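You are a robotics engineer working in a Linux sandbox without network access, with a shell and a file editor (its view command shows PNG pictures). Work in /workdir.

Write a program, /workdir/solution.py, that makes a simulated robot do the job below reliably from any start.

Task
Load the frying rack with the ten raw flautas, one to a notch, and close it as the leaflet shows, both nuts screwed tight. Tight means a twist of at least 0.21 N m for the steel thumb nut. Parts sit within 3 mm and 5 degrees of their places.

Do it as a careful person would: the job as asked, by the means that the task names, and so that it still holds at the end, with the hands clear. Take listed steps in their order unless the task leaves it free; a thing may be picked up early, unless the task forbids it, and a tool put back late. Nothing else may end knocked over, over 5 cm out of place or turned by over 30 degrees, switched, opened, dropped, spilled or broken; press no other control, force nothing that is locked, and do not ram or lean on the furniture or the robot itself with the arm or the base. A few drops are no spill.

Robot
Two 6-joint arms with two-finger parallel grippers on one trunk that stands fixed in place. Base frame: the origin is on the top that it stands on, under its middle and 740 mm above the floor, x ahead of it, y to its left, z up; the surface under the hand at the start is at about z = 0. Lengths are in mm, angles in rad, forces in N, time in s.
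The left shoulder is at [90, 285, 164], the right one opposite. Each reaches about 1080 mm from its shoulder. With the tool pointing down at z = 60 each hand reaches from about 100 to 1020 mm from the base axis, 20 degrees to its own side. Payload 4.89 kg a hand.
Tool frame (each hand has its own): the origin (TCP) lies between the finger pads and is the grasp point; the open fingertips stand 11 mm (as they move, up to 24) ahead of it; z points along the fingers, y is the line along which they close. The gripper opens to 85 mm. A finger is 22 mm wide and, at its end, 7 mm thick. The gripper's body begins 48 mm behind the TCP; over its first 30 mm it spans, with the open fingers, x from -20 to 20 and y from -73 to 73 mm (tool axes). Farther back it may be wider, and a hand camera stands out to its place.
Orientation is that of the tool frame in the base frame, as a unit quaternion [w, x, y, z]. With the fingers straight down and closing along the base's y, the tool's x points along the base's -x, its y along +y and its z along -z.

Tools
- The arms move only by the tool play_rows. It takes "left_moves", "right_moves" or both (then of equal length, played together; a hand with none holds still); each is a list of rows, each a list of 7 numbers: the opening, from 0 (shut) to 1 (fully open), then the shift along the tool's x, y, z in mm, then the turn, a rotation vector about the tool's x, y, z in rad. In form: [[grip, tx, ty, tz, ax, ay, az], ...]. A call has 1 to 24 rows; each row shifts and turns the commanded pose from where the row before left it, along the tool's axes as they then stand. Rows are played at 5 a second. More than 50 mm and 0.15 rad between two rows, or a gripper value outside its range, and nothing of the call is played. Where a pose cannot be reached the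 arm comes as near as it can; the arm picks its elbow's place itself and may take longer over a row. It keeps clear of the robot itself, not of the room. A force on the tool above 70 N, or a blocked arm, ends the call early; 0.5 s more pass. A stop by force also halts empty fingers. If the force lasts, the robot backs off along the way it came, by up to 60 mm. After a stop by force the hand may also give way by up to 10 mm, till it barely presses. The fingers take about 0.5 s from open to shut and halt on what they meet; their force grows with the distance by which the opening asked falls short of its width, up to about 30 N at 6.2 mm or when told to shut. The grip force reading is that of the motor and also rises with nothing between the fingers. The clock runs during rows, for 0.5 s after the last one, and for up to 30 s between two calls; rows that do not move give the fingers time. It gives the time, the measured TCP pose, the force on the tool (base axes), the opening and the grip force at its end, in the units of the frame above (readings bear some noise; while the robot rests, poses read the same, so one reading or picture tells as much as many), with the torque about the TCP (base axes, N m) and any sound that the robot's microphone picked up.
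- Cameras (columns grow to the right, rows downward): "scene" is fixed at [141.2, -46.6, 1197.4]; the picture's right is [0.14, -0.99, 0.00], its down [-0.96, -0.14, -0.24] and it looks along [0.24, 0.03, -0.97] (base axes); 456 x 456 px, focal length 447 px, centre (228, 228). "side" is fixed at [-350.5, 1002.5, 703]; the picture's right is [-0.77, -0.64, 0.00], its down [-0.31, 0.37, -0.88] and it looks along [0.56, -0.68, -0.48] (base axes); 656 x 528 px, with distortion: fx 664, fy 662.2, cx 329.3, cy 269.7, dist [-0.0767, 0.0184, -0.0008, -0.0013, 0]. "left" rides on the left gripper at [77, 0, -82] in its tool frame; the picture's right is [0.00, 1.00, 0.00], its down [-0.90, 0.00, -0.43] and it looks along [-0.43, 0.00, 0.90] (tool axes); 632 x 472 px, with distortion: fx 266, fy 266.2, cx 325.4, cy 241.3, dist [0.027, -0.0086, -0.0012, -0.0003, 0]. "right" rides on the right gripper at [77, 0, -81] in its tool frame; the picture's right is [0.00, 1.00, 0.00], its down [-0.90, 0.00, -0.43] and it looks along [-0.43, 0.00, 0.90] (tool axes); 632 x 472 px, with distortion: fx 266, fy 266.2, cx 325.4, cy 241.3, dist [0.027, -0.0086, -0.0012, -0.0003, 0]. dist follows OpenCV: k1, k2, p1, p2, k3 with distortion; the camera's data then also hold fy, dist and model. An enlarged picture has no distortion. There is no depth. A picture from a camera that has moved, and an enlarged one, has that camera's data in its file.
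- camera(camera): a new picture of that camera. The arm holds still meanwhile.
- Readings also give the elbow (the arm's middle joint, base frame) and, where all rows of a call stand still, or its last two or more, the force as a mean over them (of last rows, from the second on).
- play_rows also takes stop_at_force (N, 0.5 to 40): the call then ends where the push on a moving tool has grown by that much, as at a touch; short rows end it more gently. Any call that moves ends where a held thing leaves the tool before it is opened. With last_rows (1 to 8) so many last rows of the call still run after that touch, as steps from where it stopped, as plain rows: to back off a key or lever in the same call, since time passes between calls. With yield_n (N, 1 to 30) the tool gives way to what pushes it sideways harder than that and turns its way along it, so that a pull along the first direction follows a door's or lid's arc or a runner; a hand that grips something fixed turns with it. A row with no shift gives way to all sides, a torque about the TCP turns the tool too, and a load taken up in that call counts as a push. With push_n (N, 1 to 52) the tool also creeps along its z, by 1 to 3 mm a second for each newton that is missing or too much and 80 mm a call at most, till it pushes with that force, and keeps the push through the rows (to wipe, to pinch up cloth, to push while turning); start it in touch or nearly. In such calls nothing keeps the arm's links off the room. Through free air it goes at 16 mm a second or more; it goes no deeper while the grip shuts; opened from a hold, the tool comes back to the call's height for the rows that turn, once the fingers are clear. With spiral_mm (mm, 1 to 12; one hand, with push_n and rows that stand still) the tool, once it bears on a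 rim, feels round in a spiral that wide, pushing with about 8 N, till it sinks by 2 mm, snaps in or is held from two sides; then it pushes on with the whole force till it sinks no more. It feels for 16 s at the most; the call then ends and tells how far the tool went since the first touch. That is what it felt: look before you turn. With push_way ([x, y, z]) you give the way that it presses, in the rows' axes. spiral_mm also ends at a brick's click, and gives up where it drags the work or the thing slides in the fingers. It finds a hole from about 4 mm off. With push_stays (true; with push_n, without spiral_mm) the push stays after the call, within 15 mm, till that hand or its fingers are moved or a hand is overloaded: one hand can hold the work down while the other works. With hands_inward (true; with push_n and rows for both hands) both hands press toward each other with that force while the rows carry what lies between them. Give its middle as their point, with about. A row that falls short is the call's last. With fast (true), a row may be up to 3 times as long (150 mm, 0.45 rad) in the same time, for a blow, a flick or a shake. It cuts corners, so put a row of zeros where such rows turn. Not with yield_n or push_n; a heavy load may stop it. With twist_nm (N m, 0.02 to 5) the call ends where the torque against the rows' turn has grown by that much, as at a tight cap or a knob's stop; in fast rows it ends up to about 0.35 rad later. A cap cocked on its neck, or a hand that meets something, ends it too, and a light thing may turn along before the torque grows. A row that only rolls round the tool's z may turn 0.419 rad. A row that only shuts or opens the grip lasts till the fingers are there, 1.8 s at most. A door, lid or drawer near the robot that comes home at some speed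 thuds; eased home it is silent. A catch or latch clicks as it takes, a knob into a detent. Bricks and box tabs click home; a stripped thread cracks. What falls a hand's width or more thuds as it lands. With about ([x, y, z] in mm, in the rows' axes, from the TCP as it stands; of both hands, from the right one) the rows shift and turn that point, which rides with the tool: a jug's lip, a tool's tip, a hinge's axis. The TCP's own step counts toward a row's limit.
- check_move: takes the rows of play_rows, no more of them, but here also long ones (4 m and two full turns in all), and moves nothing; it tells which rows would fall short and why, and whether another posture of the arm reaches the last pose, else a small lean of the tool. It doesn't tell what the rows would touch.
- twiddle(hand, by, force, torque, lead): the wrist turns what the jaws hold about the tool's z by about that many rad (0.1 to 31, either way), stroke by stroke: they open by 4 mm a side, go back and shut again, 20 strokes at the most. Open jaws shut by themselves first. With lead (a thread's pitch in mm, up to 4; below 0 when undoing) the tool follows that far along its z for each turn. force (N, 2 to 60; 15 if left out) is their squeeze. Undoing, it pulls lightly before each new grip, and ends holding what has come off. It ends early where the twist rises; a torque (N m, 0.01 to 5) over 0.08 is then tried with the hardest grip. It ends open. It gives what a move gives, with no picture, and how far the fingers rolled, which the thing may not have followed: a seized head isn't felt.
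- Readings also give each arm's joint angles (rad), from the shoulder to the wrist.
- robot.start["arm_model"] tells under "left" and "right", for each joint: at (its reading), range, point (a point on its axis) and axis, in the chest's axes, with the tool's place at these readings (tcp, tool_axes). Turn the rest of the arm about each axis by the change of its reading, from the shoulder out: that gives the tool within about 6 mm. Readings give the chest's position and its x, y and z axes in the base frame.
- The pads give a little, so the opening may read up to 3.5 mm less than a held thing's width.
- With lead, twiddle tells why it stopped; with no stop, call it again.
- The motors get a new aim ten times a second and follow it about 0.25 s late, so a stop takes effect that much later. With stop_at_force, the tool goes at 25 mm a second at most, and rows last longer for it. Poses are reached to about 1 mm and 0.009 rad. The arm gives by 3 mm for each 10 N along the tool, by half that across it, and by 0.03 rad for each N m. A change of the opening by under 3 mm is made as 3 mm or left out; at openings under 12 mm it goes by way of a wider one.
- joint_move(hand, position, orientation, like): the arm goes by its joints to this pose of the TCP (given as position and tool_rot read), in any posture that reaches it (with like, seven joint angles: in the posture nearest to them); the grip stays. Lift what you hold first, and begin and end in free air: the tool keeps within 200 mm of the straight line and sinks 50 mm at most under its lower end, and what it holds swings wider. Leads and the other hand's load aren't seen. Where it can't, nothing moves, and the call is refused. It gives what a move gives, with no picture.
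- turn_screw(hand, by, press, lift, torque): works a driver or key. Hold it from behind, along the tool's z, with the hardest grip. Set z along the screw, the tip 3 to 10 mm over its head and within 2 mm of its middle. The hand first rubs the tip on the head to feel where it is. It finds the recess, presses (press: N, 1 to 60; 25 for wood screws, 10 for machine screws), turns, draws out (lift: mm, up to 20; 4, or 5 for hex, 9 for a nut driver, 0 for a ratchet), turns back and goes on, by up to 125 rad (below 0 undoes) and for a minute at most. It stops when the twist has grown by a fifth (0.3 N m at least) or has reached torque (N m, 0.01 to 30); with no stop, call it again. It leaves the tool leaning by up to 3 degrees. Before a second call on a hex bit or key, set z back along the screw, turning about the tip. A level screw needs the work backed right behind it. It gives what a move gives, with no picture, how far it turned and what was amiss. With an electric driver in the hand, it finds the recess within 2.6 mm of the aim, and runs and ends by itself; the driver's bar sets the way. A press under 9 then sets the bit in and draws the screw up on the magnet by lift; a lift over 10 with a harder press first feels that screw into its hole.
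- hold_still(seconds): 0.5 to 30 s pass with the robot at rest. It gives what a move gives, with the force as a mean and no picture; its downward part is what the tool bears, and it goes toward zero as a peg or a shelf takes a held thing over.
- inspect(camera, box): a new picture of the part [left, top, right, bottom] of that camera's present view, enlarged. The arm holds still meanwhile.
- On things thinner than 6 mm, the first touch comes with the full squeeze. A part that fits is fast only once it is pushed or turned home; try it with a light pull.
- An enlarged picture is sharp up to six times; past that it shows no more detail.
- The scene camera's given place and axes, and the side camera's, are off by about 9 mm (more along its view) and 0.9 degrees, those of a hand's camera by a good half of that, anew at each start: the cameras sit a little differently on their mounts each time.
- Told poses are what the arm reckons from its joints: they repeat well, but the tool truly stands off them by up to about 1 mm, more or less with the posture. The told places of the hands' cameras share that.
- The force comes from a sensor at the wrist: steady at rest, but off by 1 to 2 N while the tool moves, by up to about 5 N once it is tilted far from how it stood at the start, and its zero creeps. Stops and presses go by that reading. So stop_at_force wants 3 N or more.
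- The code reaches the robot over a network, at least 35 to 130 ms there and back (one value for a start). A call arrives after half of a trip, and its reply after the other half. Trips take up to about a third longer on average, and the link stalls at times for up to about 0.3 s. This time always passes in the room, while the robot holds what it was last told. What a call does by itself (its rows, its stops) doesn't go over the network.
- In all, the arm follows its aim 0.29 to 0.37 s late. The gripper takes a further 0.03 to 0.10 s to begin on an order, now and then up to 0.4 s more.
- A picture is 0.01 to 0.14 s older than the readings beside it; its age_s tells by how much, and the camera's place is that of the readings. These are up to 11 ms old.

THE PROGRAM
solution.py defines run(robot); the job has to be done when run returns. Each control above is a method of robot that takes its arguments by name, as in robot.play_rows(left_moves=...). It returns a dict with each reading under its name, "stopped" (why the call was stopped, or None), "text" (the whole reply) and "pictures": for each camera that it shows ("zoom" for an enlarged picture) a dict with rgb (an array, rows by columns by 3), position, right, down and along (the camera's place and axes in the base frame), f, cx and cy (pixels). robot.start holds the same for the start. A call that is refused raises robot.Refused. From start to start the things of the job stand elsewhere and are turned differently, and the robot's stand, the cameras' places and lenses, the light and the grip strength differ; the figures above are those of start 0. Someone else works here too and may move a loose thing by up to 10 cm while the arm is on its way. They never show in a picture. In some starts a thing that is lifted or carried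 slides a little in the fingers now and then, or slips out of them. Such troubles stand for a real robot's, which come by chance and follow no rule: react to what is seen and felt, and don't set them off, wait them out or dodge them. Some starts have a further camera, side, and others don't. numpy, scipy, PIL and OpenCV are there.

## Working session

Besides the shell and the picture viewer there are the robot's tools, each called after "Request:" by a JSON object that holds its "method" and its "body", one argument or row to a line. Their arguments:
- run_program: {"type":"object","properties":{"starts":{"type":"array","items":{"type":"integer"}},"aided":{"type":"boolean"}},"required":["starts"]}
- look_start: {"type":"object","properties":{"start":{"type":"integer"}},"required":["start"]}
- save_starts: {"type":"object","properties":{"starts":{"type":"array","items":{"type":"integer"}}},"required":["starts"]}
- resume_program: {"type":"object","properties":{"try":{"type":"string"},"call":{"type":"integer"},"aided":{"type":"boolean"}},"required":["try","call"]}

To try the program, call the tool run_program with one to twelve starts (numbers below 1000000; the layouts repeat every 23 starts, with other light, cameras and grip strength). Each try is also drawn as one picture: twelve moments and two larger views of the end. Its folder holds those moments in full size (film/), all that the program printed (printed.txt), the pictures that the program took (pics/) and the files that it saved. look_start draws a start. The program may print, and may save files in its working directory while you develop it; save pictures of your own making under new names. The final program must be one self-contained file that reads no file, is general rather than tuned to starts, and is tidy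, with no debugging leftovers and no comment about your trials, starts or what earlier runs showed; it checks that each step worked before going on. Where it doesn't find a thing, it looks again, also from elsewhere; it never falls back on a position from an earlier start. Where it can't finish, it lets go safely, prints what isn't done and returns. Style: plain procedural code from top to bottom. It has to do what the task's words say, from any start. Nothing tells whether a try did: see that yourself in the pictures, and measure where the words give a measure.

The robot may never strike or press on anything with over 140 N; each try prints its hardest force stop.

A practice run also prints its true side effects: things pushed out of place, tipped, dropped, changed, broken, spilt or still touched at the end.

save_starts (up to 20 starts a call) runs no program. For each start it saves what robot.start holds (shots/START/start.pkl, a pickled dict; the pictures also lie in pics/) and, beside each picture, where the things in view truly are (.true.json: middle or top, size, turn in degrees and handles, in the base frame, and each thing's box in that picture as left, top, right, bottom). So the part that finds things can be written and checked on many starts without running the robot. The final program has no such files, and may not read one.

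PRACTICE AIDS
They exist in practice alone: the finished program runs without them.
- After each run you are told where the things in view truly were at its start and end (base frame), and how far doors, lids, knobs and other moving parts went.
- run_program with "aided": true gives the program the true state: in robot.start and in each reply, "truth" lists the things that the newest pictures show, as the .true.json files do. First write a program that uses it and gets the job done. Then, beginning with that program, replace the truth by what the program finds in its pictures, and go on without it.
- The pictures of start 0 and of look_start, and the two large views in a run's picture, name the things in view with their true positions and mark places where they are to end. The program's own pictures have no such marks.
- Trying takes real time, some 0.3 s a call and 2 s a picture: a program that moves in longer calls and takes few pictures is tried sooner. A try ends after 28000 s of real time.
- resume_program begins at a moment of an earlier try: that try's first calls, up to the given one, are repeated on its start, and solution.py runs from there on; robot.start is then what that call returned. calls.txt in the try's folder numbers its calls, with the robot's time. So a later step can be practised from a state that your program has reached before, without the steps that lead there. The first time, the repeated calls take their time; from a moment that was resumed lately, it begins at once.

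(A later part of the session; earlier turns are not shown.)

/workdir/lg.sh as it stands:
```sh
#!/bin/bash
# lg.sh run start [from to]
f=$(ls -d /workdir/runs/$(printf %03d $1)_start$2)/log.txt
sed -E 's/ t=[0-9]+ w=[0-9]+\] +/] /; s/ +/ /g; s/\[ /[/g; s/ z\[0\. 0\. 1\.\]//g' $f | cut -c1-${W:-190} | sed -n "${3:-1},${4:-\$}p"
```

Request:
{"method": "run_program", "body": {
  "starts": [139,154,141,147]
}}

```text
start 139: the program ran to its end; ended at 2729 s after 1482 calls; force stops 0; side effects: none; picture: runs/026_start139/film.png
truly, at the start (base frame, mm): rack base middle [327.0, -8.0, 59.0], turned -174.0 degrees; raw flauta middle [295.0, 391.0, 20.0], turned -91.0 degrees; raw flauta middle [294.0, 344.0, 20.0], turned -91.0 degrees; raw flauta middle [293.0, 297.0, 20.0], turned -91.0 degrees; raw flauta middle [292.0, 251.0, 20.0], turned -91.0 degrees; raw flauta middle [292.0, 204.0, 20.0], turned -91.0 degrees; dark spacer middle [223.0, -166.0, 10.0], turned -174.0 degrees; dark spacer middle [350.0, -132.0, 15.0], turned -37.0 degrees; raw flauta middle [445.0, 389.0, 20.0], turned -91.0 degrees; raw flauta middle [444.0, 342.0, 20.0], turned -91.0 degrees; raw flauta middle [443.0, 295.0, 20.0], turned -91.0 degrees; raw flauta middle [442.0, 248.0, 20.0], turned -91.0 degrees; raw flauta middle [442.0, 201.0, 20.0], turned -91.0 degrees; dark spacer middle [176.0, -302.0, 15.0], turned 50.0 degrees; dark spacer middle [195.0, -345.0, 10.0], turned 88.0 degrees; notched tier middle [315.0, -345.0, 31.0], turned -90.0 degrees
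truly, at the end (base frame, mm): rack base middle [327.0, -8.0, 59.0], turned -174.0 degrees; raw flauta middle [247.0, -17.0, 26.0], turned -174.0 degrees; raw flauta middle [288.0, -12.0, 26.0], turned -174.0 degrees; raw flauta middle [247.0, -15.0, 64.0], turned -174.0 degrees; raw flauta middle [407.0, -1.0, 26.0], turned -174.0 degrees; raw flauta middle [367.0, -5.0, 26.0], turned -174.0 degrees; dark spacer middle [205.0, -20.0, 67.0], turned -61.0 degrees; dark spacer middle [206.0, -20.0, 29.0], turned -17.0 degrees; raw flauta middle [327.0, -8.0, 26.0], turned 6.0 degrees; raw flauta middle [328.0, -7.0, 64.0], turned -174.0 degrees; raw flauta middle [286.0, -12.0, 64.0], turned 6.0 degrees; raw flauta middle [368.0, -3.0, 64.0], turned -174.0 degrees; raw flauta middle [409.0, 1.0, 64.0], turned -174.0 degrees; dark spacer middle [448.0, 4.0, 29.0], turned 46.0 degrees; dark spacer middle [449.0, 5.0, 67.0], turned 134.0 degrees; notched tier middle [328.0, -8.0, 55.0], turned 6.0 degrees
Trying again: the flauta left the fingers
Trying again: the flauta left the fingers
Trying again: the tier left the fingers
Trying again: the flauta left the fingers
Trying again: the grid left the fingers
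Trying again: the rack isn't where it was
Stopped, as the rack isn't to be found. Not yet in place: handle, nut, nut.

start 154: the program ran to its end; ended at 1042 s after 691 calls; force stops 0; side effects: none; picture: runs/026_start154/film.png
truly, at the start (base frame, mm): rack base middle [383.0, -25.0, 59.0], turned -95.0 degrees; raw flauta middle [284.0, 373.0, 20.0], turned -88.0 degrees; raw flauta middle [285.0, 326.0, 20.0], turned -88.0 degrees; raw flauta middle [286.0, 279.0, 20.0], turned -88.0 degrees; raw flauta middle [287.0, 232.0, 20.0], turned -88.0 degrees; raw flauta middle [289.0, 185.0, 20.0], turned -88.0 degrees; dark spacer middle [252.0, -82.0, 15.0], turned -58.0 degrees; dark spacer middle [216.0, -154.0, 15.0], turned -50.0 degrees; raw flauta middle [434.0, 377.0, 20.0], turned -88.0 degrees; raw flauta middle [435.0, 330.0, 20.0], turned -88.0 degrees; raw flauta middle [436.0, 283.0, 20.0], turned -88.0 degrees; raw flauta middle [437.0, 236.0, 20.0], turned -88.0 degrees; raw flauta middle [439.0, 189.0, 20.0], turned -88.0 degrees; dark spacer middle [148.0, -375.0, 15.0], turned -13.0 degrees; dark spacer middle [220.0, -359.0, 23.0], turned -150.0 degrees; notched tier middle [315.0, -345.0, 31.0], turned -90.0 degrees
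truly, at the end (base frame, mm): rack base middle [383.0, -25.0, 59.0], turned -95.0 degrees; raw flauta middle [380.0, -65.0, 26.0], turned -95.0 degrees; raw flauta middle [287.0, 326.0, 20.0], turned -88.0 degrees; raw flauta middle [344.0, 135.0, 12.0], turned -94.0 degrees; raw flauta middle [290.0, 232.0, 20.0], turned -88.0 degrees; raw flauta middle [377.0, -105.0, 26.0], turned -95.0 degrees; dark spacer middle [252.0, -82.0, 15.0], turned -58.0 degrees; dark spacer middle [216.0, -154.0, 15.0], turned -50.0 degrees; raw flauta middle [435.0, 378.0, 20.0], turned -88.0 degrees; raw flauta middle [437.0, 331.0, 20.0], turned -88.0 degrees; raw flauta middle [438.0, 284.0, 20.0], turned -88.0 degrees; raw flauta middle [440.0, 237.0, 20.0], turned -88.0 degrees; raw flauta middle [442.0, 190.0, 20.0], turned -89.0 degrees; dark spacer middle [148.0, -375.0, 15.0], turned -13.0 degrees; dark spacer middle [220.0, -359.0, 23.0], turned -150.0 degrees; notched tier middle [315.0, -345.0, 31.0], turned -90.0 degrees
Trying again: the flauta left the fingers
Trying again: the flauta left the fingers
Trying again: the flauta left the fingers
Trying again: the fingers met something beside the flauta
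Trying again: the fingers met something beside the flauta
Trying again: the fingers met something beside the flauta
Trying again: the fingers had no room round a flauta
Trying again: the fingers met something beside the flauta
Trying again: the fingers met something beside the flauta
Trying again: the fingers met something beside the flauta
Trying again: the fingers had no room round a flauta
Trying again: the fingers met something beside the flauta
Trying again: the fingers met something beside the flauta
Trying again: the fingers met something beside the flauta
Trying again: the fingers had no room round a flauta
Trying again: the fingers met something beside the flauta
Trying again: the fingers met something beside the flauta
Trying again: the fingers met something beside the flauta
Trying again: the fingers had no room round a flauta
Trying again: the fingers met something beside the flauta
Trying again: the fingers met something beside the flauta
Stopped, as a flauta wouldn't go into its place. Not yet in place: flauta, flauta, flauta, spacer, spacer, tier, flauta, flauta, flauta, flauta, flauta, spacer, spacer, grid, handle, nut, nut.

start 141: the program ran to its end; ended at 626 s after 415 calls; force stops 0; side effects: none; picture: runs/026_start141/film.png
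truly, at the start (base frame, mm): rack base middle [367.0, 80.0, 59.0], turned -96.0 degrees; raw flauta middle [284.0, 464.0, 20.0], turned -90.0 degrees; raw flauta middle [284.0, 417.0, 20.0], turned -90.0 degrees; raw flauta middle [284.0, 370.0, 20.0], turned -90.0 degrees; raw flauta middle [285.0, 323.0, 20.0], turned -90.0 degrees; raw flauta middle [285.0, 276.0, 20.0], turned -90.0 degrees; dark spacer middle [261.0, 20.0, 15.0], turned -60.0 degrees; dark spacer middle [211.0, -34.0, 15.0], turned -60.0 degrees; raw flauta middle [434.0, 464.0, 20.0], turned -90.0 degrees; raw flauta middle [434.0, 417.0, 20.0], turned -90.0 degrees; raw flauta middle [434.0, 370.0, 20.0], turned -90.0 degrees; raw flauta middle [435.0, 323.0, 20.0], turned -90.0 degrees; raw flauta middle [435.0, 276.0, 20.0], turned -90.0 degrees; dark spacer middle [184.0, -321.0, 15.0], turned -5.0 degrees; dark spacer middle [189.0, -246.0, 15.0], turned 132.0 degrees; notched tier middle [319.0, -244.0, 31.0], turned -89.0 degrees
truly, at the end (base frame, mm): rack base middle [367.0, 80.0, 59.0], turned -96.0 degrees; raw flauta middle [284.0, 464.0, 20.0], turned -90.0 degrees; raw flauta middle [284.0, 417.0, 20.0], turned -90.0 degrees; raw flauta middle [284.0, 370.0, 20.0], turned -90.0 degrees; raw flauta middle [285.0, 323.0, 20.0], turned -90.0 degrees; raw flauta middle [298.0, 176.0, 20.0], turned 72.0 degrees; dark spacer middle [261.0, 20.0, 15.0], turned -60.0 degrees; dark spacer middle [211.0, -34.0, 15.0], turned -60.0 degrees; raw flauta middle [434.0, 464.0, 20.0], turned -90.0 degrees; raw flauta middle [434.0, 417.0, 20.0], turned -90.0 degrees; raw flauta middle [434.0, 370.0, 20.0], turned -90.0 degrees; raw flauta middle [435.0, 323.0, 20.0], turned -90.0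 degrees; raw flauta middle [435.0, 276.0, 20.0], turned -90.0 degrees; dark spacer middle [184.0, -321.0, 15.0], turned -5.0 degrees; dark spacer middle [189.0, -246.0, 15.0], turned 132.0 degrees; notched tier middle [319.0, -244.0, 31.0], turned -89.0 degrees
Trying again: the flauta left the fingers
Trying again: the flauta left the fingers
Trying again: the flauta left the fingers
Trying again: the fingers missed the flauta
Trying again: the fingers missed the flauta
Trying again: the fingers missed the flauta
Trying again: the fingers had no room round a flauta
Trying again: the fingers missed the flauta
Trying again: the fingers missed the flauta
Trying again: the fingers missed the flauta
Trying again: the fingers had no room round a flauta
Trying again: the flauta left the fingers
Trying again: the flauta left the fingers
Trying again: the arm can't get where it was sent
Trying again: the fingers met something beside the flauta
Stopped, as a flauta wouldn't go into its place. Not yet in place: flauta, flauta, flauta, flauta, flauta, spacer, spacer, tier, flauta, flauta, flauta, flauta, flauta, spacer, spacer, grid, handle, nut, nut.

start 147: the program ran to its end; ended at 7444 s after 5042 calls; force stops 0; side effects: none; picture: runs/026_start147/film.png
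truly, at the start (base frame, mm): rack base middle [405.0, -118.0, 59.0], turned 81.0 degrees; raw flauta middle [287.0, 274.0, 20.0], turned -90.0 degrees; raw flauta middle [287.0, 227.0, 20.0], turned -90.0 degrees; raw flauta middle [287.0, 180.0, 20.0], turned -90.0 degrees; raw flauta middle [287.0, 133.0, 20.0], turned -90.0 degrees; raw flauta middle [287.0, 86.0, 20.0], turned -90.0 degrees; dark spacer middle [231.0, -280.0, 15.0], turned -177.0 degrees; dark spacer middle [187.0, -223.0, 15.0], turned 10.0 degrees; raw flauta middle [437.0, 274.0, 20.0], turned -90.0 degrees; raw flauta middle [437.0, 227.0, 20.0], turned -90.0 degrees; raw flauta middle [437.0, 180.0, 20.0], turned -90.0 degrees; raw flauta middle [437.0, 133.0, 20.0], turned -90.0 degrees; raw flauta middle [437.0, 86.0, 20.0], turned -90.0 degrees; dark spacer middle [227.0, -509.0, 23.0], turned -95.0 degrees; dark spacer middle [142.0, -536.0, 15.0], turned 158.0 degrees; notched tier middle [315.0, -445.0, 31.0], turned -90.0 degrees
truly, at the end (base frame, mm): rack base middle [405.0, -118.0, 59.0], turned 81.0 degrees; raw flauta middle [411.0, -79.0, 64.0], turned -98.0 degrees; raw flauta middle [406.0, -119.0, 26.0], turned -100.0 degrees; raw flauta middle [418.0, -39.0, 26.0], turned -99.0 degrees; raw flauta middle [392.0, -198.0, 64.0], turned -99.0 degrees; raw flauta middle [411.0, -79.0, 26.0], turned -99.0 degrees; dark spacer middle [425.0, 2.0, 29.0], turned -163.0 degrees; dark spacer middle [386.0, -239.0, 29.0], turned -6.0 degrees; raw flauta middle [393.0, -199.0, 26.0], turned -99.0 degrees; raw flauta middle [398.0, -158.0, 26.0], turned -99.0 degrees; raw flauta middle [405.0, -119.0, 64.0], turned -99.0 degrees; raw flauta middle [400.0, -159.0, 64.0],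 turned -99.0 degrees; raw flauta middle [418.0, -40.0, 64.0], turned -99.0 degrees; dark spacer middle [385.0, -269.0, 15.0], turned -16.0 degrees; dark spacer middle [386.0, -239.0, 67.0], turned -150.0 degrees; notched tier middle [405.0, -119.0, 55.0], turned 81.0 degrees
Trying again: the flauta left the fingers
Trying again: the flauta isn't where it was
Trying again: the flauta left the fingers
Trying again: the spacer left the fingers
Trying again: the spacer left the fingers
Trying again: play_rows was refused: row 6 steps farther than a row can; nothing moved
Trying again: the tier left the fingers
Trying again: the fingers had no room round a tier
Trying again: the fingers had no room round a tier
Trying again: the fingers missed the flauta
Trying again: the fingers missed the flauta
Trying again: the fingers missed the flauta
Trying again: the flauta isn't where it was
Trying again: the fingers missed the flauta
Trying again: the fingers missed the flauta
Trying again: the fingers had no room round a flauta
Trying again: the fingers missed the flauta
Trying again: the fingers missed the flauta
Stopped, as no spacer is to be found. Not yet in place: spacer, grid, handle, nut, nut.
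```

```bash
cd /workdir; cat > br.sh <<'EOF'
#!/bin/bash
# br.sh run start fromcall tocall
W=${W:-185} ./lg.sh $1 $2 | awk -v a=$3 -v b=$4 '{n=substr($1,2)+0} n>=a&&n<=b' | grep -vE "${X:-travel|sits -> True|follow_rack|look_at|back_off|put_in F|choose_seat}" | sed -E 's/ M\[[^]]*\]//; s/ err\[[^]]*\]//; s/ kept .*//'
EOF
chmod +x br.sh; grep -n DROP runs/026_*/log.txt | sed -E 's/ +/ /g' | cut -c1-150; ./br.sh 26 154 125 235
```

```text
runs/026_start139/log.txt:593:[684 t=908 w=1247] DROP flauta[380.5 175.5 151.2] yaw-46.7 z[-0.04 0.04 1. ] L0.84 share 0.54
runs/026_start139/log.txt:950:[1065 t=1899 w=2778] DROP tier[ 316. -302. 142.3] yaw102.1 z[ 0.01 -0. 1. ] L0.70 share 0.12
runs/026_start139/log.txt:1027:[1144 t=2026 w=2958] DROP flauta[355.2 124.6 152.1] yaw-48.1 z[-0.04 0.04 1. ] L0.80 share 0.55
runs/026_start139/log.txt:1228:[1353 t=2399 w=3603] DROP grid[ 394.1 -228.6 142. ] yaw122.0 z[0. 0. 1.] L0.65 share 0.33
runs/026_start141/log.txt:57:[94 t=130 w=194] DROP flauta[321.6 162.1 152.6] yaw-2.3 z[ 0.01 -0.01 1. ] L0.86 share 0.39
runs/026_start147/log.txt:92:[131 t=193 w=276] DROP flauta[413.4 -42.6 154.6] yaw-6.1 z[-0. 0. 1.] L0.81 share 0.70
runs/026_start147/log.txt:202:[243 t=375 w=547] DROP flauta[417.7 -37.6 153.3] yaw-9.1 z[ 0. -0. 1.] L0.89 share 0.96
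runs/026_start147/log.txt:228:[267 t=406 w=593] DROP spacer[ 382.1 -247.4 156.7] yaw4.9 z[-0.01 0. 1. ] L0.93 share 0.95
runs/026_start147/log.txt:1688:[1804 t=2480 w=3862] DROP spacer[ 307.4 -166. 157.5] yaw51.6 z[-0.01 -0.01 1. ] L0.97 share 0.32
runs/026_start147/log.txt:2983:[3108 t=4489 w=7561] DROP tier[ 318.8 -429.4 142. ] yaw100.9 z[-0.01 0. 1. ] L0.77 share 0.06
runs/026_start154/log.txt:282:[354 t=479 w=659] DROP flauta[307. 158.5 153.5] yaw0.9 z[0. 0. 1.] L0.86 share 0.09
runs/026_start154/log.txt:329:[404 t=565 w=774] DROP flauta[373.5 -35.9 153.4] yaw-4.7 z[-0. -0. 1.] L0.77 share 0.93
runs/026_start154/log.txt:377:[454 t=643 w=881] DROP flauta[343.9 114.5 154.4] yaw-1.9 z[0.01 0. 1. ] L0.84 share 0.53
[129] candidates -> spacer 0: [334. 232. 12.]0.43 [335. 182. 11.]0.41
[129] note spacer[339.4 189.8 10.8] yaw4.0 z[1. 0.07 0. ] L0.58 -> False ['spacer[322.1 232.7 15.8] yaw-0.0 L0.11', 'spacer[342. 234.6 15.4] yaw-0.0 L0.20']
[133] candidates -> spacer 0: [349. 143. 11.]0.44
[133] note spacer[387.6 191.3 10.8] yaw-1.7 z[1. -0.03 0. ] L0.54 -> False ['spacer[376.5 187.9 15.6] yaw-0.0 L0.18', 'spacer[348.3 230.2 14.6] yaw-0.0 L0.18']
[137] candidates -> spacer 0: [230. 170. 10.]0.54 [347. 141. 11.]0.51 [342. 141. 11.]0.51 [239. 190. 11.]0.48 [237. 65. 10.]0.47 [230. 240. 11.]0.47 [231. 209. 11.]0.42
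[141] candidates -> spacer 0: 
[141] note spacer[230.4 169.9 10.4] yaw-0.4 z[1. -0.01 0. ] L0.54 -> False ['spacer[228.7 188.9 15.7] yaw-0.0 L0.27', 'spacer[232.8 187.8 15.9] yaw-0.0 L0.17']
[145] candidates -> spacer 0: [348. 139. 13.]0.56
[149] note spacer[346.9 140.5 11.4] yaw86.1 z[0.07 1. 0. ] L0.51 -> False ['spacer[350.1 138.9 18.6] yaw90.5 z[-0.01 1. 0. ] L0.21', 'spacer[348.8 138.9 13.7] yaw-141.2 z[-0.01 1. -0. ]
[153] candidates -> spacer 0: [226. 210. 11.]0.43
[153] note spacer[238.6 190.5 10.8] yaw-3.2 z[1. -0.06 0. ] L0.48 -> False ['spacer[225.1 185.2 14.7] yaw0.0 L0.22', 'spacer[237.6 233.9 14.5] yaw-0.0 L0.11']
[157] candidates -> spacer 0: [488. 196. 10.]0.55 [349. 143. 11.]0.42
[161] candidates -> spacer 0: [342. 139. 11.]0.57
[165] note spacer[349.3 142.6 11.1] yaw85.6 z[0.08 1. 0. ] L0.42 -> False ['spacer[349. 138.7 14.1] yaw90.6 z[-0.01 1. 0. ] L0.08', 'spacer[344.5 138.8 13.9] yaw-87.9 z[0.01 1. -0.01] L
[169] candidates -> spacer 0: [330. 384. 10.]0.53 [336. 237. 11.]0.50 [335. 285. 12.]0.48 [379. 384. 10.]0.46
[173] candidates -> spacer 0: 
[173] note spacer[330.1 383.5 10. ] yaw4.6 z[1. 0.08 0. ] L0.53 -> False ['spacer[342.5 321.6 16.1] yaw-0.0 L0.17', 'spacer[381.4 327.7 14.8] yaw0.0 L0.16']
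[177] candidates -> spacer 0: [332. 284. 10.]0.45
[177] note spacer[335.9 237.1 11.3] yaw92.0 z[-0.03 1. 0. ] L0.50 -> False ['spacer[338.2 236.9 15.7] yaw-0.0 L0.17', 'spacer[344.2 236.2 15.8] yaw-0.0 L0.16']
[181] candidates -> spacer 0: [331. 330. 10.]0.43
[181] note spacer[335.3 284.5 11.5] yaw92.8 z[-0.05 1. 0. ] L0.48 -> False ['spacer[376.1 284.1 15.2] yaw-0.0 L0.24', 'spacer[342.7 233.9 13.6] yaw0.0 L0.13']
[185] candidates -> spacer 0: [224. 393. 11.]0.60 [230. 277. 11.]0.51 [65. 338. 10.]0.49 [223. 229. 11.]0.49 [92. 288. 11.]0.45 [231. 173. 11.]0.41
[189] note spacer[223.7 392.8 11. ] yaw0.7 z[1. 0.01 0. ] L0.60 -> False ['spacer[226.1 395.3 3.1] yaw-0.7 z[1. -0.01 0. ] L0.12', 'spacer[224.5 385.5 -2.4] yaw-2.3 z[1. 0.01 0.04] L0.1
[193] candidates -> spacer 0: [223. 303. 11.]0.44
[193] note spacer[230.2 277.2 10.8] yaw178.7 z[-1. 0.02 0. ] L0.51 -> False ['spacer[231.2 281.6 14.8] yaw-0.0 L0.23', 'spacer[262.3 228.4 15.5] yaw-0.0 L0.14']
[197] candidates -> spacer 0: [88. 294. 10.]0.64 [83. 294. 10.]0.53
[202] note spacer[65.2 337.7 10.3] yaw95.3 z[-0.09 1. 0. ] L0.49 -> False ['spacer[87.9 292.2 20. ] yaw-0.9 z[1. -0.02 0. ] L0.17', 'spacer[81.6 286.2 15.9] yaw179.1 z[1. -0.01 -0.04] L
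[207] candidates -> spacer 0: [485. 381. 10.]0.55 [482. 235. 11.]0.43 [486. 395. 11.]0.40
[211] candidates -> spacer 0: [399. 475. 11.]0.47 [375. 323. 10.]0.45 [411. 501. 15.]0.41
[215] candidates -> spacer 0: 
[215] note spacer[399.1 475.3 10.9] yaw59.2 z[0.51 0.86 0. ] L0.47 -> False ['spacer[402.5 411.3 15. ] yaw0.0 L0.04', 'spacer[415.5 405.5 15.6] yaw-0.0 L0.07']
[219] candidates -> spacer 0: 
[219] note spacer[375.2 322.9 10.4] yaw178.3 z[-1. 0.03 0. ] L0.45 -> False ['spacer[340.7 324.7 14.8] yaw-0.0 L0.28', 'spacer[341.9 327.4 16.2] yaw-0.0 L0.18']
[223] candidates -> spacer 0: [378. 529. 11.]0.41
[223] note spacer[410.6 500.9 15.3] yaw-0.0 L0.41 -> False ['spacer[376.3 537.8 16.3] yaw-0.0 L0.23', 'spacer[359.3 518.6 13.9] yaw0.0 L0.17']
[227] candidates -> spacer 0: [349. 608. 10.]0.59 [121. 612. 10.]0.58 [235. 609. 9.]0.58 [323. 609. 10.]0.57 [210. 609. 9.]0.57 [6. 614. 11.]0.54
[231] candidates -> spacer 0: [359. 636. 10.]0.65 [401. 635. 11.]0.45
[235] note spacer[348.7 608.3 10.4] yaw89.3 z[0.01 1. 0. ] L0.59 -> False ['spacer[356.9 627.9 4.7] yaw88.7 z[0.02 1. 0. ] L0.07', 'spacer[356.9 627.7 4.5] yaw-89.5 z[0.02 1. -0.02] L0.
```

```bash
cd /workdir && ls && wc -l src/*.py && cat build.py hooks.py stress.py && cat br.sh lg.sh
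```

```text
bird.py
br.sh
build.py
cal1.py
dev.py
ed.py
hooks.py
lg.sh
meas.py
mont.py
ortho.py
pics
res.py
runs
shots
show.py
solution.py
src
src_old1
src_old2
start0
stress.py
surv.py
truth.py
v
xlib.py
   90 src/a_geo.py
  149 src/b_shapes.py
  258 src/c_arms.py
  263 src/d_vision.py
  286 src/e_find.py
  551 src/f_job.py
 1597 total
"""build.py [main]  -> solution.py; with a main file also the dev hooks"""
import glob,sys
parts=[open(f).read().strip('\n') for f in sorted(glob.glob('/workdir/src/[a-y]_*.py'))]
for extra in sys.argv[1:]: parts.append(open(extra).read().strip('\n'))
open('/workdir/solution.py','w').write('\n\n\n'.join(parts)+'\n')
print(sum(p.count('\n')+3 for p in parts),'lines')
# ======== development hooks (not part of the final program)
import base64, pickle, time, traceback, zlib
np.set_printoptions(precision=2, suppress=True, linewidth=200)
DEV = dict(calls=0, pics=[], states={}, depth=0, log=open("log.txt", "w"), t0=time.time())
def say(*a):
    print("[%d t=%.0f w=%.0f]" % (DEV["calls"], S.get("reading", {}).get("t", 0), time.time() - DEV["t0"]), "  " * DEV["depth"], *a, file=DEV["log"], flush=True)
def brief(v):
    if isinstance(v, dict) and "kind" in v:
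        F = v["frame"]
        return "%s%s yaw%.1f z%s L%.2f" % (v["kind"], F[:3, 3].round(1), np.degrees(heading(F)), F[:3, 2].round(3), v.get("likeness", 0))
    if isinstance(v, dict) and "rgb" in v: return "pic%s" % v.get("n")
    if isinstance(v, np.ndarray) and v.shape == (4, 4):
        lean, yaw = lean_and_yaw(v)
        return "T%s yaw%.2f lean%s" % (v[:3, 3].round(1), yaw, lean[:2].round(3)) if v[2, 2] < 0 else "F%s" % v[:3, 3].round(1)
    if isinstance(v, (list, tuple)): return "[" + ", ".join(brief(x) for x in v[:3]) + ("..%d" % len(v) if len(v) > 3 else "") + "]"
    if callable(v): return "fn"
    if isinstance(v, (float, np.floating)): return "%.2f" % v
    return str(v)[:60]
def logged(name, after=None, enter=True):
    inner = globals()[name]
    def wrapper(*a, **k):
        if enter: say(name, *map(brief, a))
        DEV["depth"] += 1
        try:
            r = inner(*a, **k)
        except Exception as e:
            DEV["depth"] -= 1; say(name, "raised", type(e).__name__, e); raise
        DEV["depth"] -= 1
        if after: say(name, "->", after(r, *a))
        return r
    globals()[name] = wrapper
def snapshot():
    return pickle.loads(pickle.dumps({k: v for k, v in S.items() if k not in ("robot", "reading", "lens")}))
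_call, _shoot, _fill, _run, _fit, _likeness = call, shoot, work_on, run, fit, likeness
DEV["fits"] = []
def fit(*a, **k):
    r = _fit(*a, **k); DEV["fits"] = DEV["fits"][-3:] + [r]; return r
def likeness(picture, part, *a):
    r = _likeness(picture, part, *a)
    if "play" in part: DEV["L"] = r
    return r
def call(name, **k):
    DEV["calls"] += 1
    r = _call(name, **k)
    if name in ("twiddle",) or "spiral_mm" in k or "push_n" in k: say(name, {a: b for a, b in k.items() if "moves" not in a and a != "hand"}, {a: b for a, b in r.items() if not a.startswith(("left_", "right_", "chest")) and a not in ("text", "t", "pictures")}, tool()[:3, 3], reading("force"), reading("wrist_torque"), reading("width"))
    elif r.get("stopped"): "changed by as much" in r["stopped"] or say("STOP", r["stopped"][:200], tool()[:3, 3], reading("force"))
    for key in r:
        if "fall short" in key and DEV.get("verbose"): say(r[key][-170:])
        if "sound" in key or "hear" in key: say("SOUND", key, r[key])
    return r
def shoot(*a):
    p = _shoot(*a); p["n"] = len(DEV["pics"])
    DEV["pics"].append(dict({k: p[k] for k in ("tool", "frame", "f", "centre", "hands", "n")}, png=cv2.imencode(".png", p["rgb"])[1], state=snapshot(), call=DEV["calls"], width=float(reading("width"))))
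    return p
def work_on(kind, seat, *a):
    DEV["states"][DEV["calls"]] = snapshot(); say("==== FILL", kind, seat[:3, 3])
    _fill(kind, seat, *a)
state = lambda r, *a: "%s at %s F%s M%s w%.1f g%.1f" % (r, tool()[:3, 3].round(1), reading("force"), reading("wrist_torque"), reading("width"), reading("grip_force"))
logged("find_rack", lambda r: brief(S["rack"]))
logged("calibrate", lambda r: "%s %s %s" % (S["mount"][S["hand"]][:3, 3], 1000 * rotvec(S["mount"][S["hand"]]), brief(S["rack"])))
logged("look_at", lambda r, *a: "%s %s" % (brief(r), a[0]), False)
logged("candidates", lambda r, p, k, s, l: "%s %s: %s" % (k, l, " ".join("%s%.2f" % (place_of(q).round(), q["likeness"]) for q in sorted(r, key=lambda q: -q["likeness"])[:12])), False)
logged("choose_grip", lambda r, *a: S["hand"] + " " + brief(r), False)
_note = note
def note(part, *a):
    k = len(DEV["pics"]); r = _note(part, *a)
    if len(DEV["pics"]) > k: say("note", brief(part), "->", r, [brief(f) for f in DEV["fits"][-2:]])
    return r
logged("refit", lambda r, part, pics, s: "%s %s %s" % (r, brief(pics), brief(part)), False)
logged("follow_rack", lambda r, p, *s: "%s %s L%.2f" % (brief(p), brief(S["rack"])[:-19], DEV["L"]), False)
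logged("look_in_hand", lambda r, p: "%s %s %s rot%s kept %.2f slid %.2f %s" % (r, brief(p), S["held"]["in hand"][:3, 3], (1000 * S["held"]["in hand"][:3, 2]).round(), DEV["fits"][-2]["likeness"], DEV["fits"][-1]["likeness"], (inverse(tool()) @ DEV["fits"][-1]["frame"])[:3, 3]), False)
logged("choose_seat", lambda r, *a: brief(r), False)
logged("feel", lambda r, *a: "%s err%s" % (state(r), tool()[:3, 3] - a[0][:3, 3]), False)
logged("set_opening", lambda r, *a: "%s %s" % (a[0], state(r)), False)
logged("sits", lambda r, p, s: "%s %s L%.2f %s" % (r, p["kind"], s["likeness"], (inverse(p["frame"]) @ s["frame"])[:3, 3]), False)
logged("screw_on", lambda r, n: "rise %.1f stopped %s tight %s L%.2f" % (n["rise"], n["stopped"], n.get("tight"), DEV["fits"][-1]["likeness"]), False)
logged("slide_down", lambda r, seat, *a: "height %.1f" % height_over(seat), False)
_play = play
def play(frames, **k):
    r = _play(frames, **k)
    if len(frames) == 11 and not k and norm(frames[0][:3, 3] - frames[-1][:3, 3]) < 0.01: say("rub", state(r), tool()[:3, 3] - frames[-1][:3, 3])
    return r
logged("travel", lambda r, g: brief(g), False)
for _n in ("drag", "set_down", "back_off", "forget", "put_in"): logged(_n)
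def run(robot):
    try:
        main(robot) if "main" in globals() else _run(robot)
    except Exception:
        say(traceback.format_exc()); print(traceback.format_exc()[-600:])
    for part in S["parts"]: say("END", brief(part), "seated" if "seat" in part else "")
    DEV["states"][DEV["calls"]] = snapshot()
    pickle.dump((DEV["pics"], DEV["states"]), open("log.pkl", "wb"))
def resume(robot, packed):
    S.update(pickle.loads(zlib.decompress(base64.b64decode(packed))), robot=robot, reading=robot.start)
    S["lens"] = {h: dict(rgb=np.zeros((472, 632, 3)), f=266.0, cx=325.4, cy=241.3) for h in SIDE}
# dev only: lets parts fall on the way to the rack, to practise the recovery
CHANCE = dict(flauta=0.4, spacer=0.5, nut=0.7, tier=1, grid=1, handle=1)
SKIP = ()
def stress(robot):
    global travel, screw_on, leaflet, search
    rng, _travel, done = np.random.default_rng(int(robot.start["pictures"]["left"]["rgb"].sum())), travel, set()
    def travel(goal):
        part = S["held"]
        key = part and "bound for" in part and tuple(part["bound for"][:3, 3].round())
        if key and key not in done and norm((S["rack"]["frame"] @ part["bound for"] - goal @ part["in hand"])[:2, 3]) < 1:
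            done.add(key)
            if rng.random() < CHANCE[part["kind"]]:
                way = path(raised(aim(), goal[2, 3] - 15), shift(z=-15) @ goal, 10.0)
                share = rng.uniform(0.05, 1)
                _travel(way[int(share * len(way))])
                say("DROP", brief(part), "share %.2f" % share)
                opening = S["opening"][S["hand"]]
                set_opening(part["width"] + 8); set_opening(opening); play([])
        _travel(goal)
    def screw_on(nut):
        twiddle(3); nut["tight"] = True; move(over_seat(nut, nut["seat"], 70))
    _leaflet, _search = leaflet, search
    leaflet = lambda: [s for s in _leaflet() if s[0] not in SKIP]
    search = lambda kinds, *a: None if kinds[0] in SKIP else _search(kinds, *a)
def main(robot):
    stress(robot); _run(robot)
#!/bin/bash
# br.sh run start fromcall tocall
W=${W:-185} ./lg.sh $1 $2 | awk -v a=$3 -v b=$4 '{n=substr($1,2)+0} n>=a&&n<=b' | grep -vE "${X:-travel|sits -> True|follow_rack|look_at|back_off|put_in F|choose_seat}" | sed -E 's/ M\[[^]]*\]//; s/ err\[[^]]*\]//; s/ kept .*//'
#!/bin/bash
# lg.sh run start [from to]
f=$(ls -d /workdir/runs/$(printf %03d $1)_start$2)/log.txt
sed -E 's/ t=[0-9]+ w=[0-9]+\] +/] /; s/ +/ /g; s/\[ /[/g; s/ z\[0\. 0\. 1\.\]//g' $f | cut -c1-${W:-190} | sed -n "${3:-1},${4:-\$}p"
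```

```bash
cd /workdir && cat src/a_geo.py src/b_shapes.py
```

```text
"""Loads the frying rack with ten flautas and closes it in the leaflet's order.

Lengths are in mm and angles in rad. A frame is a 4 x 4 matrix, in the base frame unless its name says otherwise.
"""
import functools
import itertools

import cv2
import numpy as np
from scipy import ndimage
from scipy.optimize import least_squares
from scipy.spatial import cKDTree
from scipy.spatial.transform import Rotation

S = {}  # all that is known about the robot and the things on the table


class GiveUp(Exception):
    """The job can't go on; the message tells why."""


class Setback(Exception):
    """A step went wrong in a way that a new attempt may mend."""


# ---------------------------------------------------------------- frames

def shift(x=0.0, y=0.0, z=0.0):
    T = np.eye(4)
    T[:3, 3] = x, y, z
    return T


def turn(x=0.0, y=0.0, z=0.0):
    T = np.eye(4)
    T[:3, :3] = Rotation.from_rotvec([x, y, z]).as_matrix()
    return T


def inverse(T):
    return np.linalg.inv(T)


def apply(T, points):
    return np.asarray(points, float) @ T[:3, :3].T + T[:3, 3]


def rotvec(T):
    return Rotation.from_matrix(T[:3, :3]).as_rotvec()


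def heading(T):
    return np.arctan2(T[1, 0], T[0, 0])


def wrap(angle, period=2 * np.pi):
    return (angle + period / 2) % period - period / 2


def norm(v):
    return np.linalg.norm(v, axis=-1)


def unit(v):
    return v / np.maximum(norm(v), 1e-9)[..., None]


def place_of(part):
    return part["frame"][:3, 3]


def flat(x, y, z, yaw=0.0):
    return shift(x, y, z) @ turn(z=yaw)


DOWN = turn(y=np.pi)


def pointing(position, yaw, pitch=0.0):
    """A tool frame with the fingers down. At yaw 0 the camera is on the robot's side; pitch raises the camera."""
    return flat(*position, yaw) @ DOWN @ turn(y=pitch)


def lean_and_yaw(T):
    """Splits a tool's orientation into a yaw and the lean (a rotation vector) that follows it."""
    axis = np.cross([0, 0, -1.0], T[:3, 2])
    lean = unit(axis) * np.arctan2(norm(axis), -T[2, 2])
    return lean, heading(turn(*-lean) @ T @ DOWN)


# ---------------------------------------------------------------- shapes
# A shape is a list of solids. A part is a dict with its kind (the name of its shape) and its frame.

def box(x0, x1, y0, y1, z0, z1, seen=True):
    """A block; seen tells whether its edges are looked for in pictures."""
    low, high = np.array([x0, y0, z0], float), np.array([x1, y1, z1], float)
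    return dict(frame=shift(*(low + high) / 2), half=abs(high - low) / 2, round=False, seen=seen, holes=[])


def rod(frame, radius, z0, z1, bore=0.0, seen=True):
    """A round bar along the z of a frame, with the radius of its bore."""
    return dict(frame=frame @ shift(z=(z0 + z1) / 2), half=np.array([radius, radius, abs(z1 - z0) / 2]),
                round=True, seen=seen, holes=[(0, 0, bore)] if bore else [])


def drilled(solid, holes):
    x0, y0 = solid["frame"][:2, 3]
    return dict(solid, holes=[(x - x0, y - y0, radius) for x, y, radius in holes])


def teeth(z0, z1, seen):
    """The teeth between the notches: blocks with narrower tops, of which only the upper faces are looked for."""
    spans = [(x - 7.5, x + 7.5, 3) for x in (-60.75, -20.25, 20.25, 60.75)] + [(-106, -93.75, 2), (93.75, 106, 2)]
    blocks = [box(x0, x1, y - 3, y + 3, z0, z1 - 4.5, seen=False) for x0, x1, _ in spans for y in (-RAIL, RAIL)]
    return blocks + [dict(box(x0 + cut, x1 - cut, y - 3, y + 3, z1 - 4.5, z1, seen and cut == 3), sides=False)
                     for x0, x1, cut in spans for y in (-RAIL, RAIL)]


def plate_frame():
    ends = [drilled(box(s * 108, s * 136, -45, 45, 0, 8), [(s * POST, 0, 5)]) for s in (-1, 1)]
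    return ends + [box(-110, 110, y - w, y + w, 0, 8) for y, w in ((-RAIL, 3), (0, 7), (RAIL, 3))]


POST, POST_TOP, RAIL = 122.0, 117.0, 42.0
NOTCHES = (-81.0, -40.5, 0.0, 40.5, 81.0)
DOTS = np.array([(11.5 * i, 14.0 * j, 8.0) for i in range(-8, 9) for j in range(-2, 3)])
ALONG_X, ALONG_Y = turn(y=np.pi / 2), turn(x=np.pi / 2)
SHAPES = {
    "base": [drilled(box(-138, 138, -60, 60, 0, 8), [(x, y, 2.25) for x, y, _ in DOTS])]
    + [box(-101, 101, y - 3, y + 3, 8, 13, seen=False) for y in (-RAIL, RAIL)] + teeth(13, 27, False)
    + [rod(shift(x), 11, 8, 13.5) for x in (-POST, POST)]
    + [dict(rod(shift(x), 3.9, 13.5, POST_TOP - 2), ends=False) for x in (-POST, POST)]
    + [dict(rod(shift(x), 3.05, POST_TOP - 0.5, POST_TOP), sides=False) for x in (-POST, POST)],
    "tier": plate_frame() + teeth(8, 21, True),
    "grid": plate_frame() + [rod(shift(20.7 * i, 0, 4) @ ALONG_Y, 1.5, -40, 40) for i in range(-4, 5)],
    "handle": [drilled(box(-136, 136, -12.5, 12.5, 0, 5), [(-POST, 0, 5), (POST, 0, 5)]),
               dict(rod(shift(z=76) @ ALONG_X, 8.9, -38, 38), ends=False),
               dict(rod(shift(z=76) @ ALONG_X, 6.7, -40, 40), sides=False),
               rod(shift(z=76) @ ALONG_X, 3, -55, 55, seen=False)]
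    + [rod(shift(x), 3, 5, 76, seen=False) for x in (-55, 55)],
    "tray": [box(-143.5, 143.5, -148.5, 148.5, 0, 8)]
    + [dict(box(-105, 105, y - 4, y + 4, 8, 20), sides=False) for y in (-84.5, 84.5)],
    "spacer": [rod(np.eye(4), 11, -15, 15, bore=4.5)],
    "nut": [rod(np.eye(4), 13.75, -6, 6, bore=4.3), rod(np.eye(4), 9, -14, -6, bore=4.3)],
    "flauta": [rod(ALONG_X, 12, -66, 66)],
}


def solids_of(parts):
    return [dict(solid, frame=part["frame"] @ solid["frame"])
            for part in parts for solid in part.get("shape", SHAPES[part["kind"]])]


def solids_but(*left_out):
    return solids_of(part for part in S["parts"] if not any(part is other for other in left_out))


def within(solid, points):
    """Points in the solid's own frame."""
    return (points - solid["frame"][:3, 3]) @ solid["frame"][:3, :3]


def distance(solid, points):
    """How far the points lie outside a solid; below 0 inside it."""
    p = abs(within(solid, points))
    if solid["round"]:
        d = np.stack([np.hypot(p[..., 0], p[..., 1]), p[..., 2]], -1) - solid["half"][1:]
    else:
        d = p - solid["half"]
    return norm(np.maximum(d, 0)) + np.minimum(d.max(-1), 0)


def hidden(points, eye, solids, margin=-0.3):
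    """Which points can't be seen from the eye; the solids count as grown by the margin."""
    out = np.zeros(len(points), bool)
    for solid in solids:
        start, half = within(solid, eye), solid["half"] + margin
        way = within(solid, points) - start + 1e-9
        a, b = (-half - start) / way, (half - start) / way
        enter, leave = np.minimum(a, b).max(1), np.maximum(a, b).min(1)
        if solid["round"]:
            square = (way[:, :2] ** 2).sum(1)
            nearest = -way[:, :2] @ start[:2] / square
            depth = np.sqrt(np.maximum(nearest ** 2 + (half[0] ** 2 - start[:2] @ start[:2]) / square, 0))
            enter, leave = np.maximum(enter, nearest - depth), np.minimum(leave, nearest + depth)
        out |= (enter < leave) & (enter < 1) & (leave > 0)
    return out


def line(a, b, step):
    n = max(int(norm(b - a) / step), 3)
    return a + (np.arange(n)[:, None] + 0.5) / n * (b - a), np.tile(unit(b - a), (n, 1))


def circle(centre, radius, step):
    n = max(int(2 * np.pi * radius / step), 6)
    angle = np.arange(n) * 2 * np.pi / n
    cos, sin, zero = np.cos(angle), np.sin(angle), np.zeros(n)
    return centre + radius * np.stack([cos, sin, zero], 1), np.stack([-sin, cos, zero], 1)


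def solid_edges(solid, eye, step):
    """The edges of one solid that face the eye, as pairs of points and their directions, in the solid's frame."""
    eye, half, edges = within(solid, eye), solid["half"], []
    for side in (-1, 1):
        face_shows = side * eye[2] > half[2]
        if face_shows:
            edges += [circle([x, y, side * half[2]], r, step / 2) for x, y, r in solid["holes"]]
        if solid["round"]:
            points, ways = circle([0, 0, side * half[2]], half[0], step * 0.7)
            shows = face_shows | (points[:, :2] @ eye[:2] > half[0] ** 2) & solid.get("sides", True)
            if solid.get("ends", True):
                edges.append((points[shows], ways[shows]))
            if solid.get("sides", True) and norm(eye[:2]) > half[0] + 0.12 * abs(eye[2]):
                angle = np.arctan2(eye[1], eye[0]) + side * np.arccos(half[0] / norm(eye[:2]))
                middle = half[0] * np.array([np.cos(angle), np.sin(angle), 0])
                edges.append(line(middle - [0, 0, half[2]], middle + [0, 0, half[2]], step))
    if not solid["round"]:
        for axis, signs in itertools.product(range(3), itertools.product((-1, 1), repeat=2)):
            corner = np.insert(signs, axis, 0)
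            if (corner * eye > half).any() and half[axis] > 5 if solid.get("sides", True) else corner[2] > 0:
                reach = np.eye(3)[axis] * half
                edges.append(line(corner * half - reach, corner * half + reach, step))
    return edges


def outline(part, eye, step, others=()):
    """Points on the edges of a part that show from the eye, and the edges' directions there."""
    solids, points, ways = solids_of([part]), [], []
    for solid in solids:
        if solid["seen"]:
            p, w = map(np.concatenate, zip(*solid_edges(solid, eye, step), np.zeros((2, 0, 3))))
            p = apply(solid["frame"], p)
            free = np.all([distance(other, p) > 0.3 for other in solids if other is not solid] + [p[:, 2] > -99], 0)
            points.append(p[free])
            ways.append(w[free] @ solid["frame"][:3, :3].T)
    points, ways = np.concatenate(points), np.concatenate(ways)
    shows = ~hidden(points, eye, solids + list(others))
    return points[shows], ways[shows]
```

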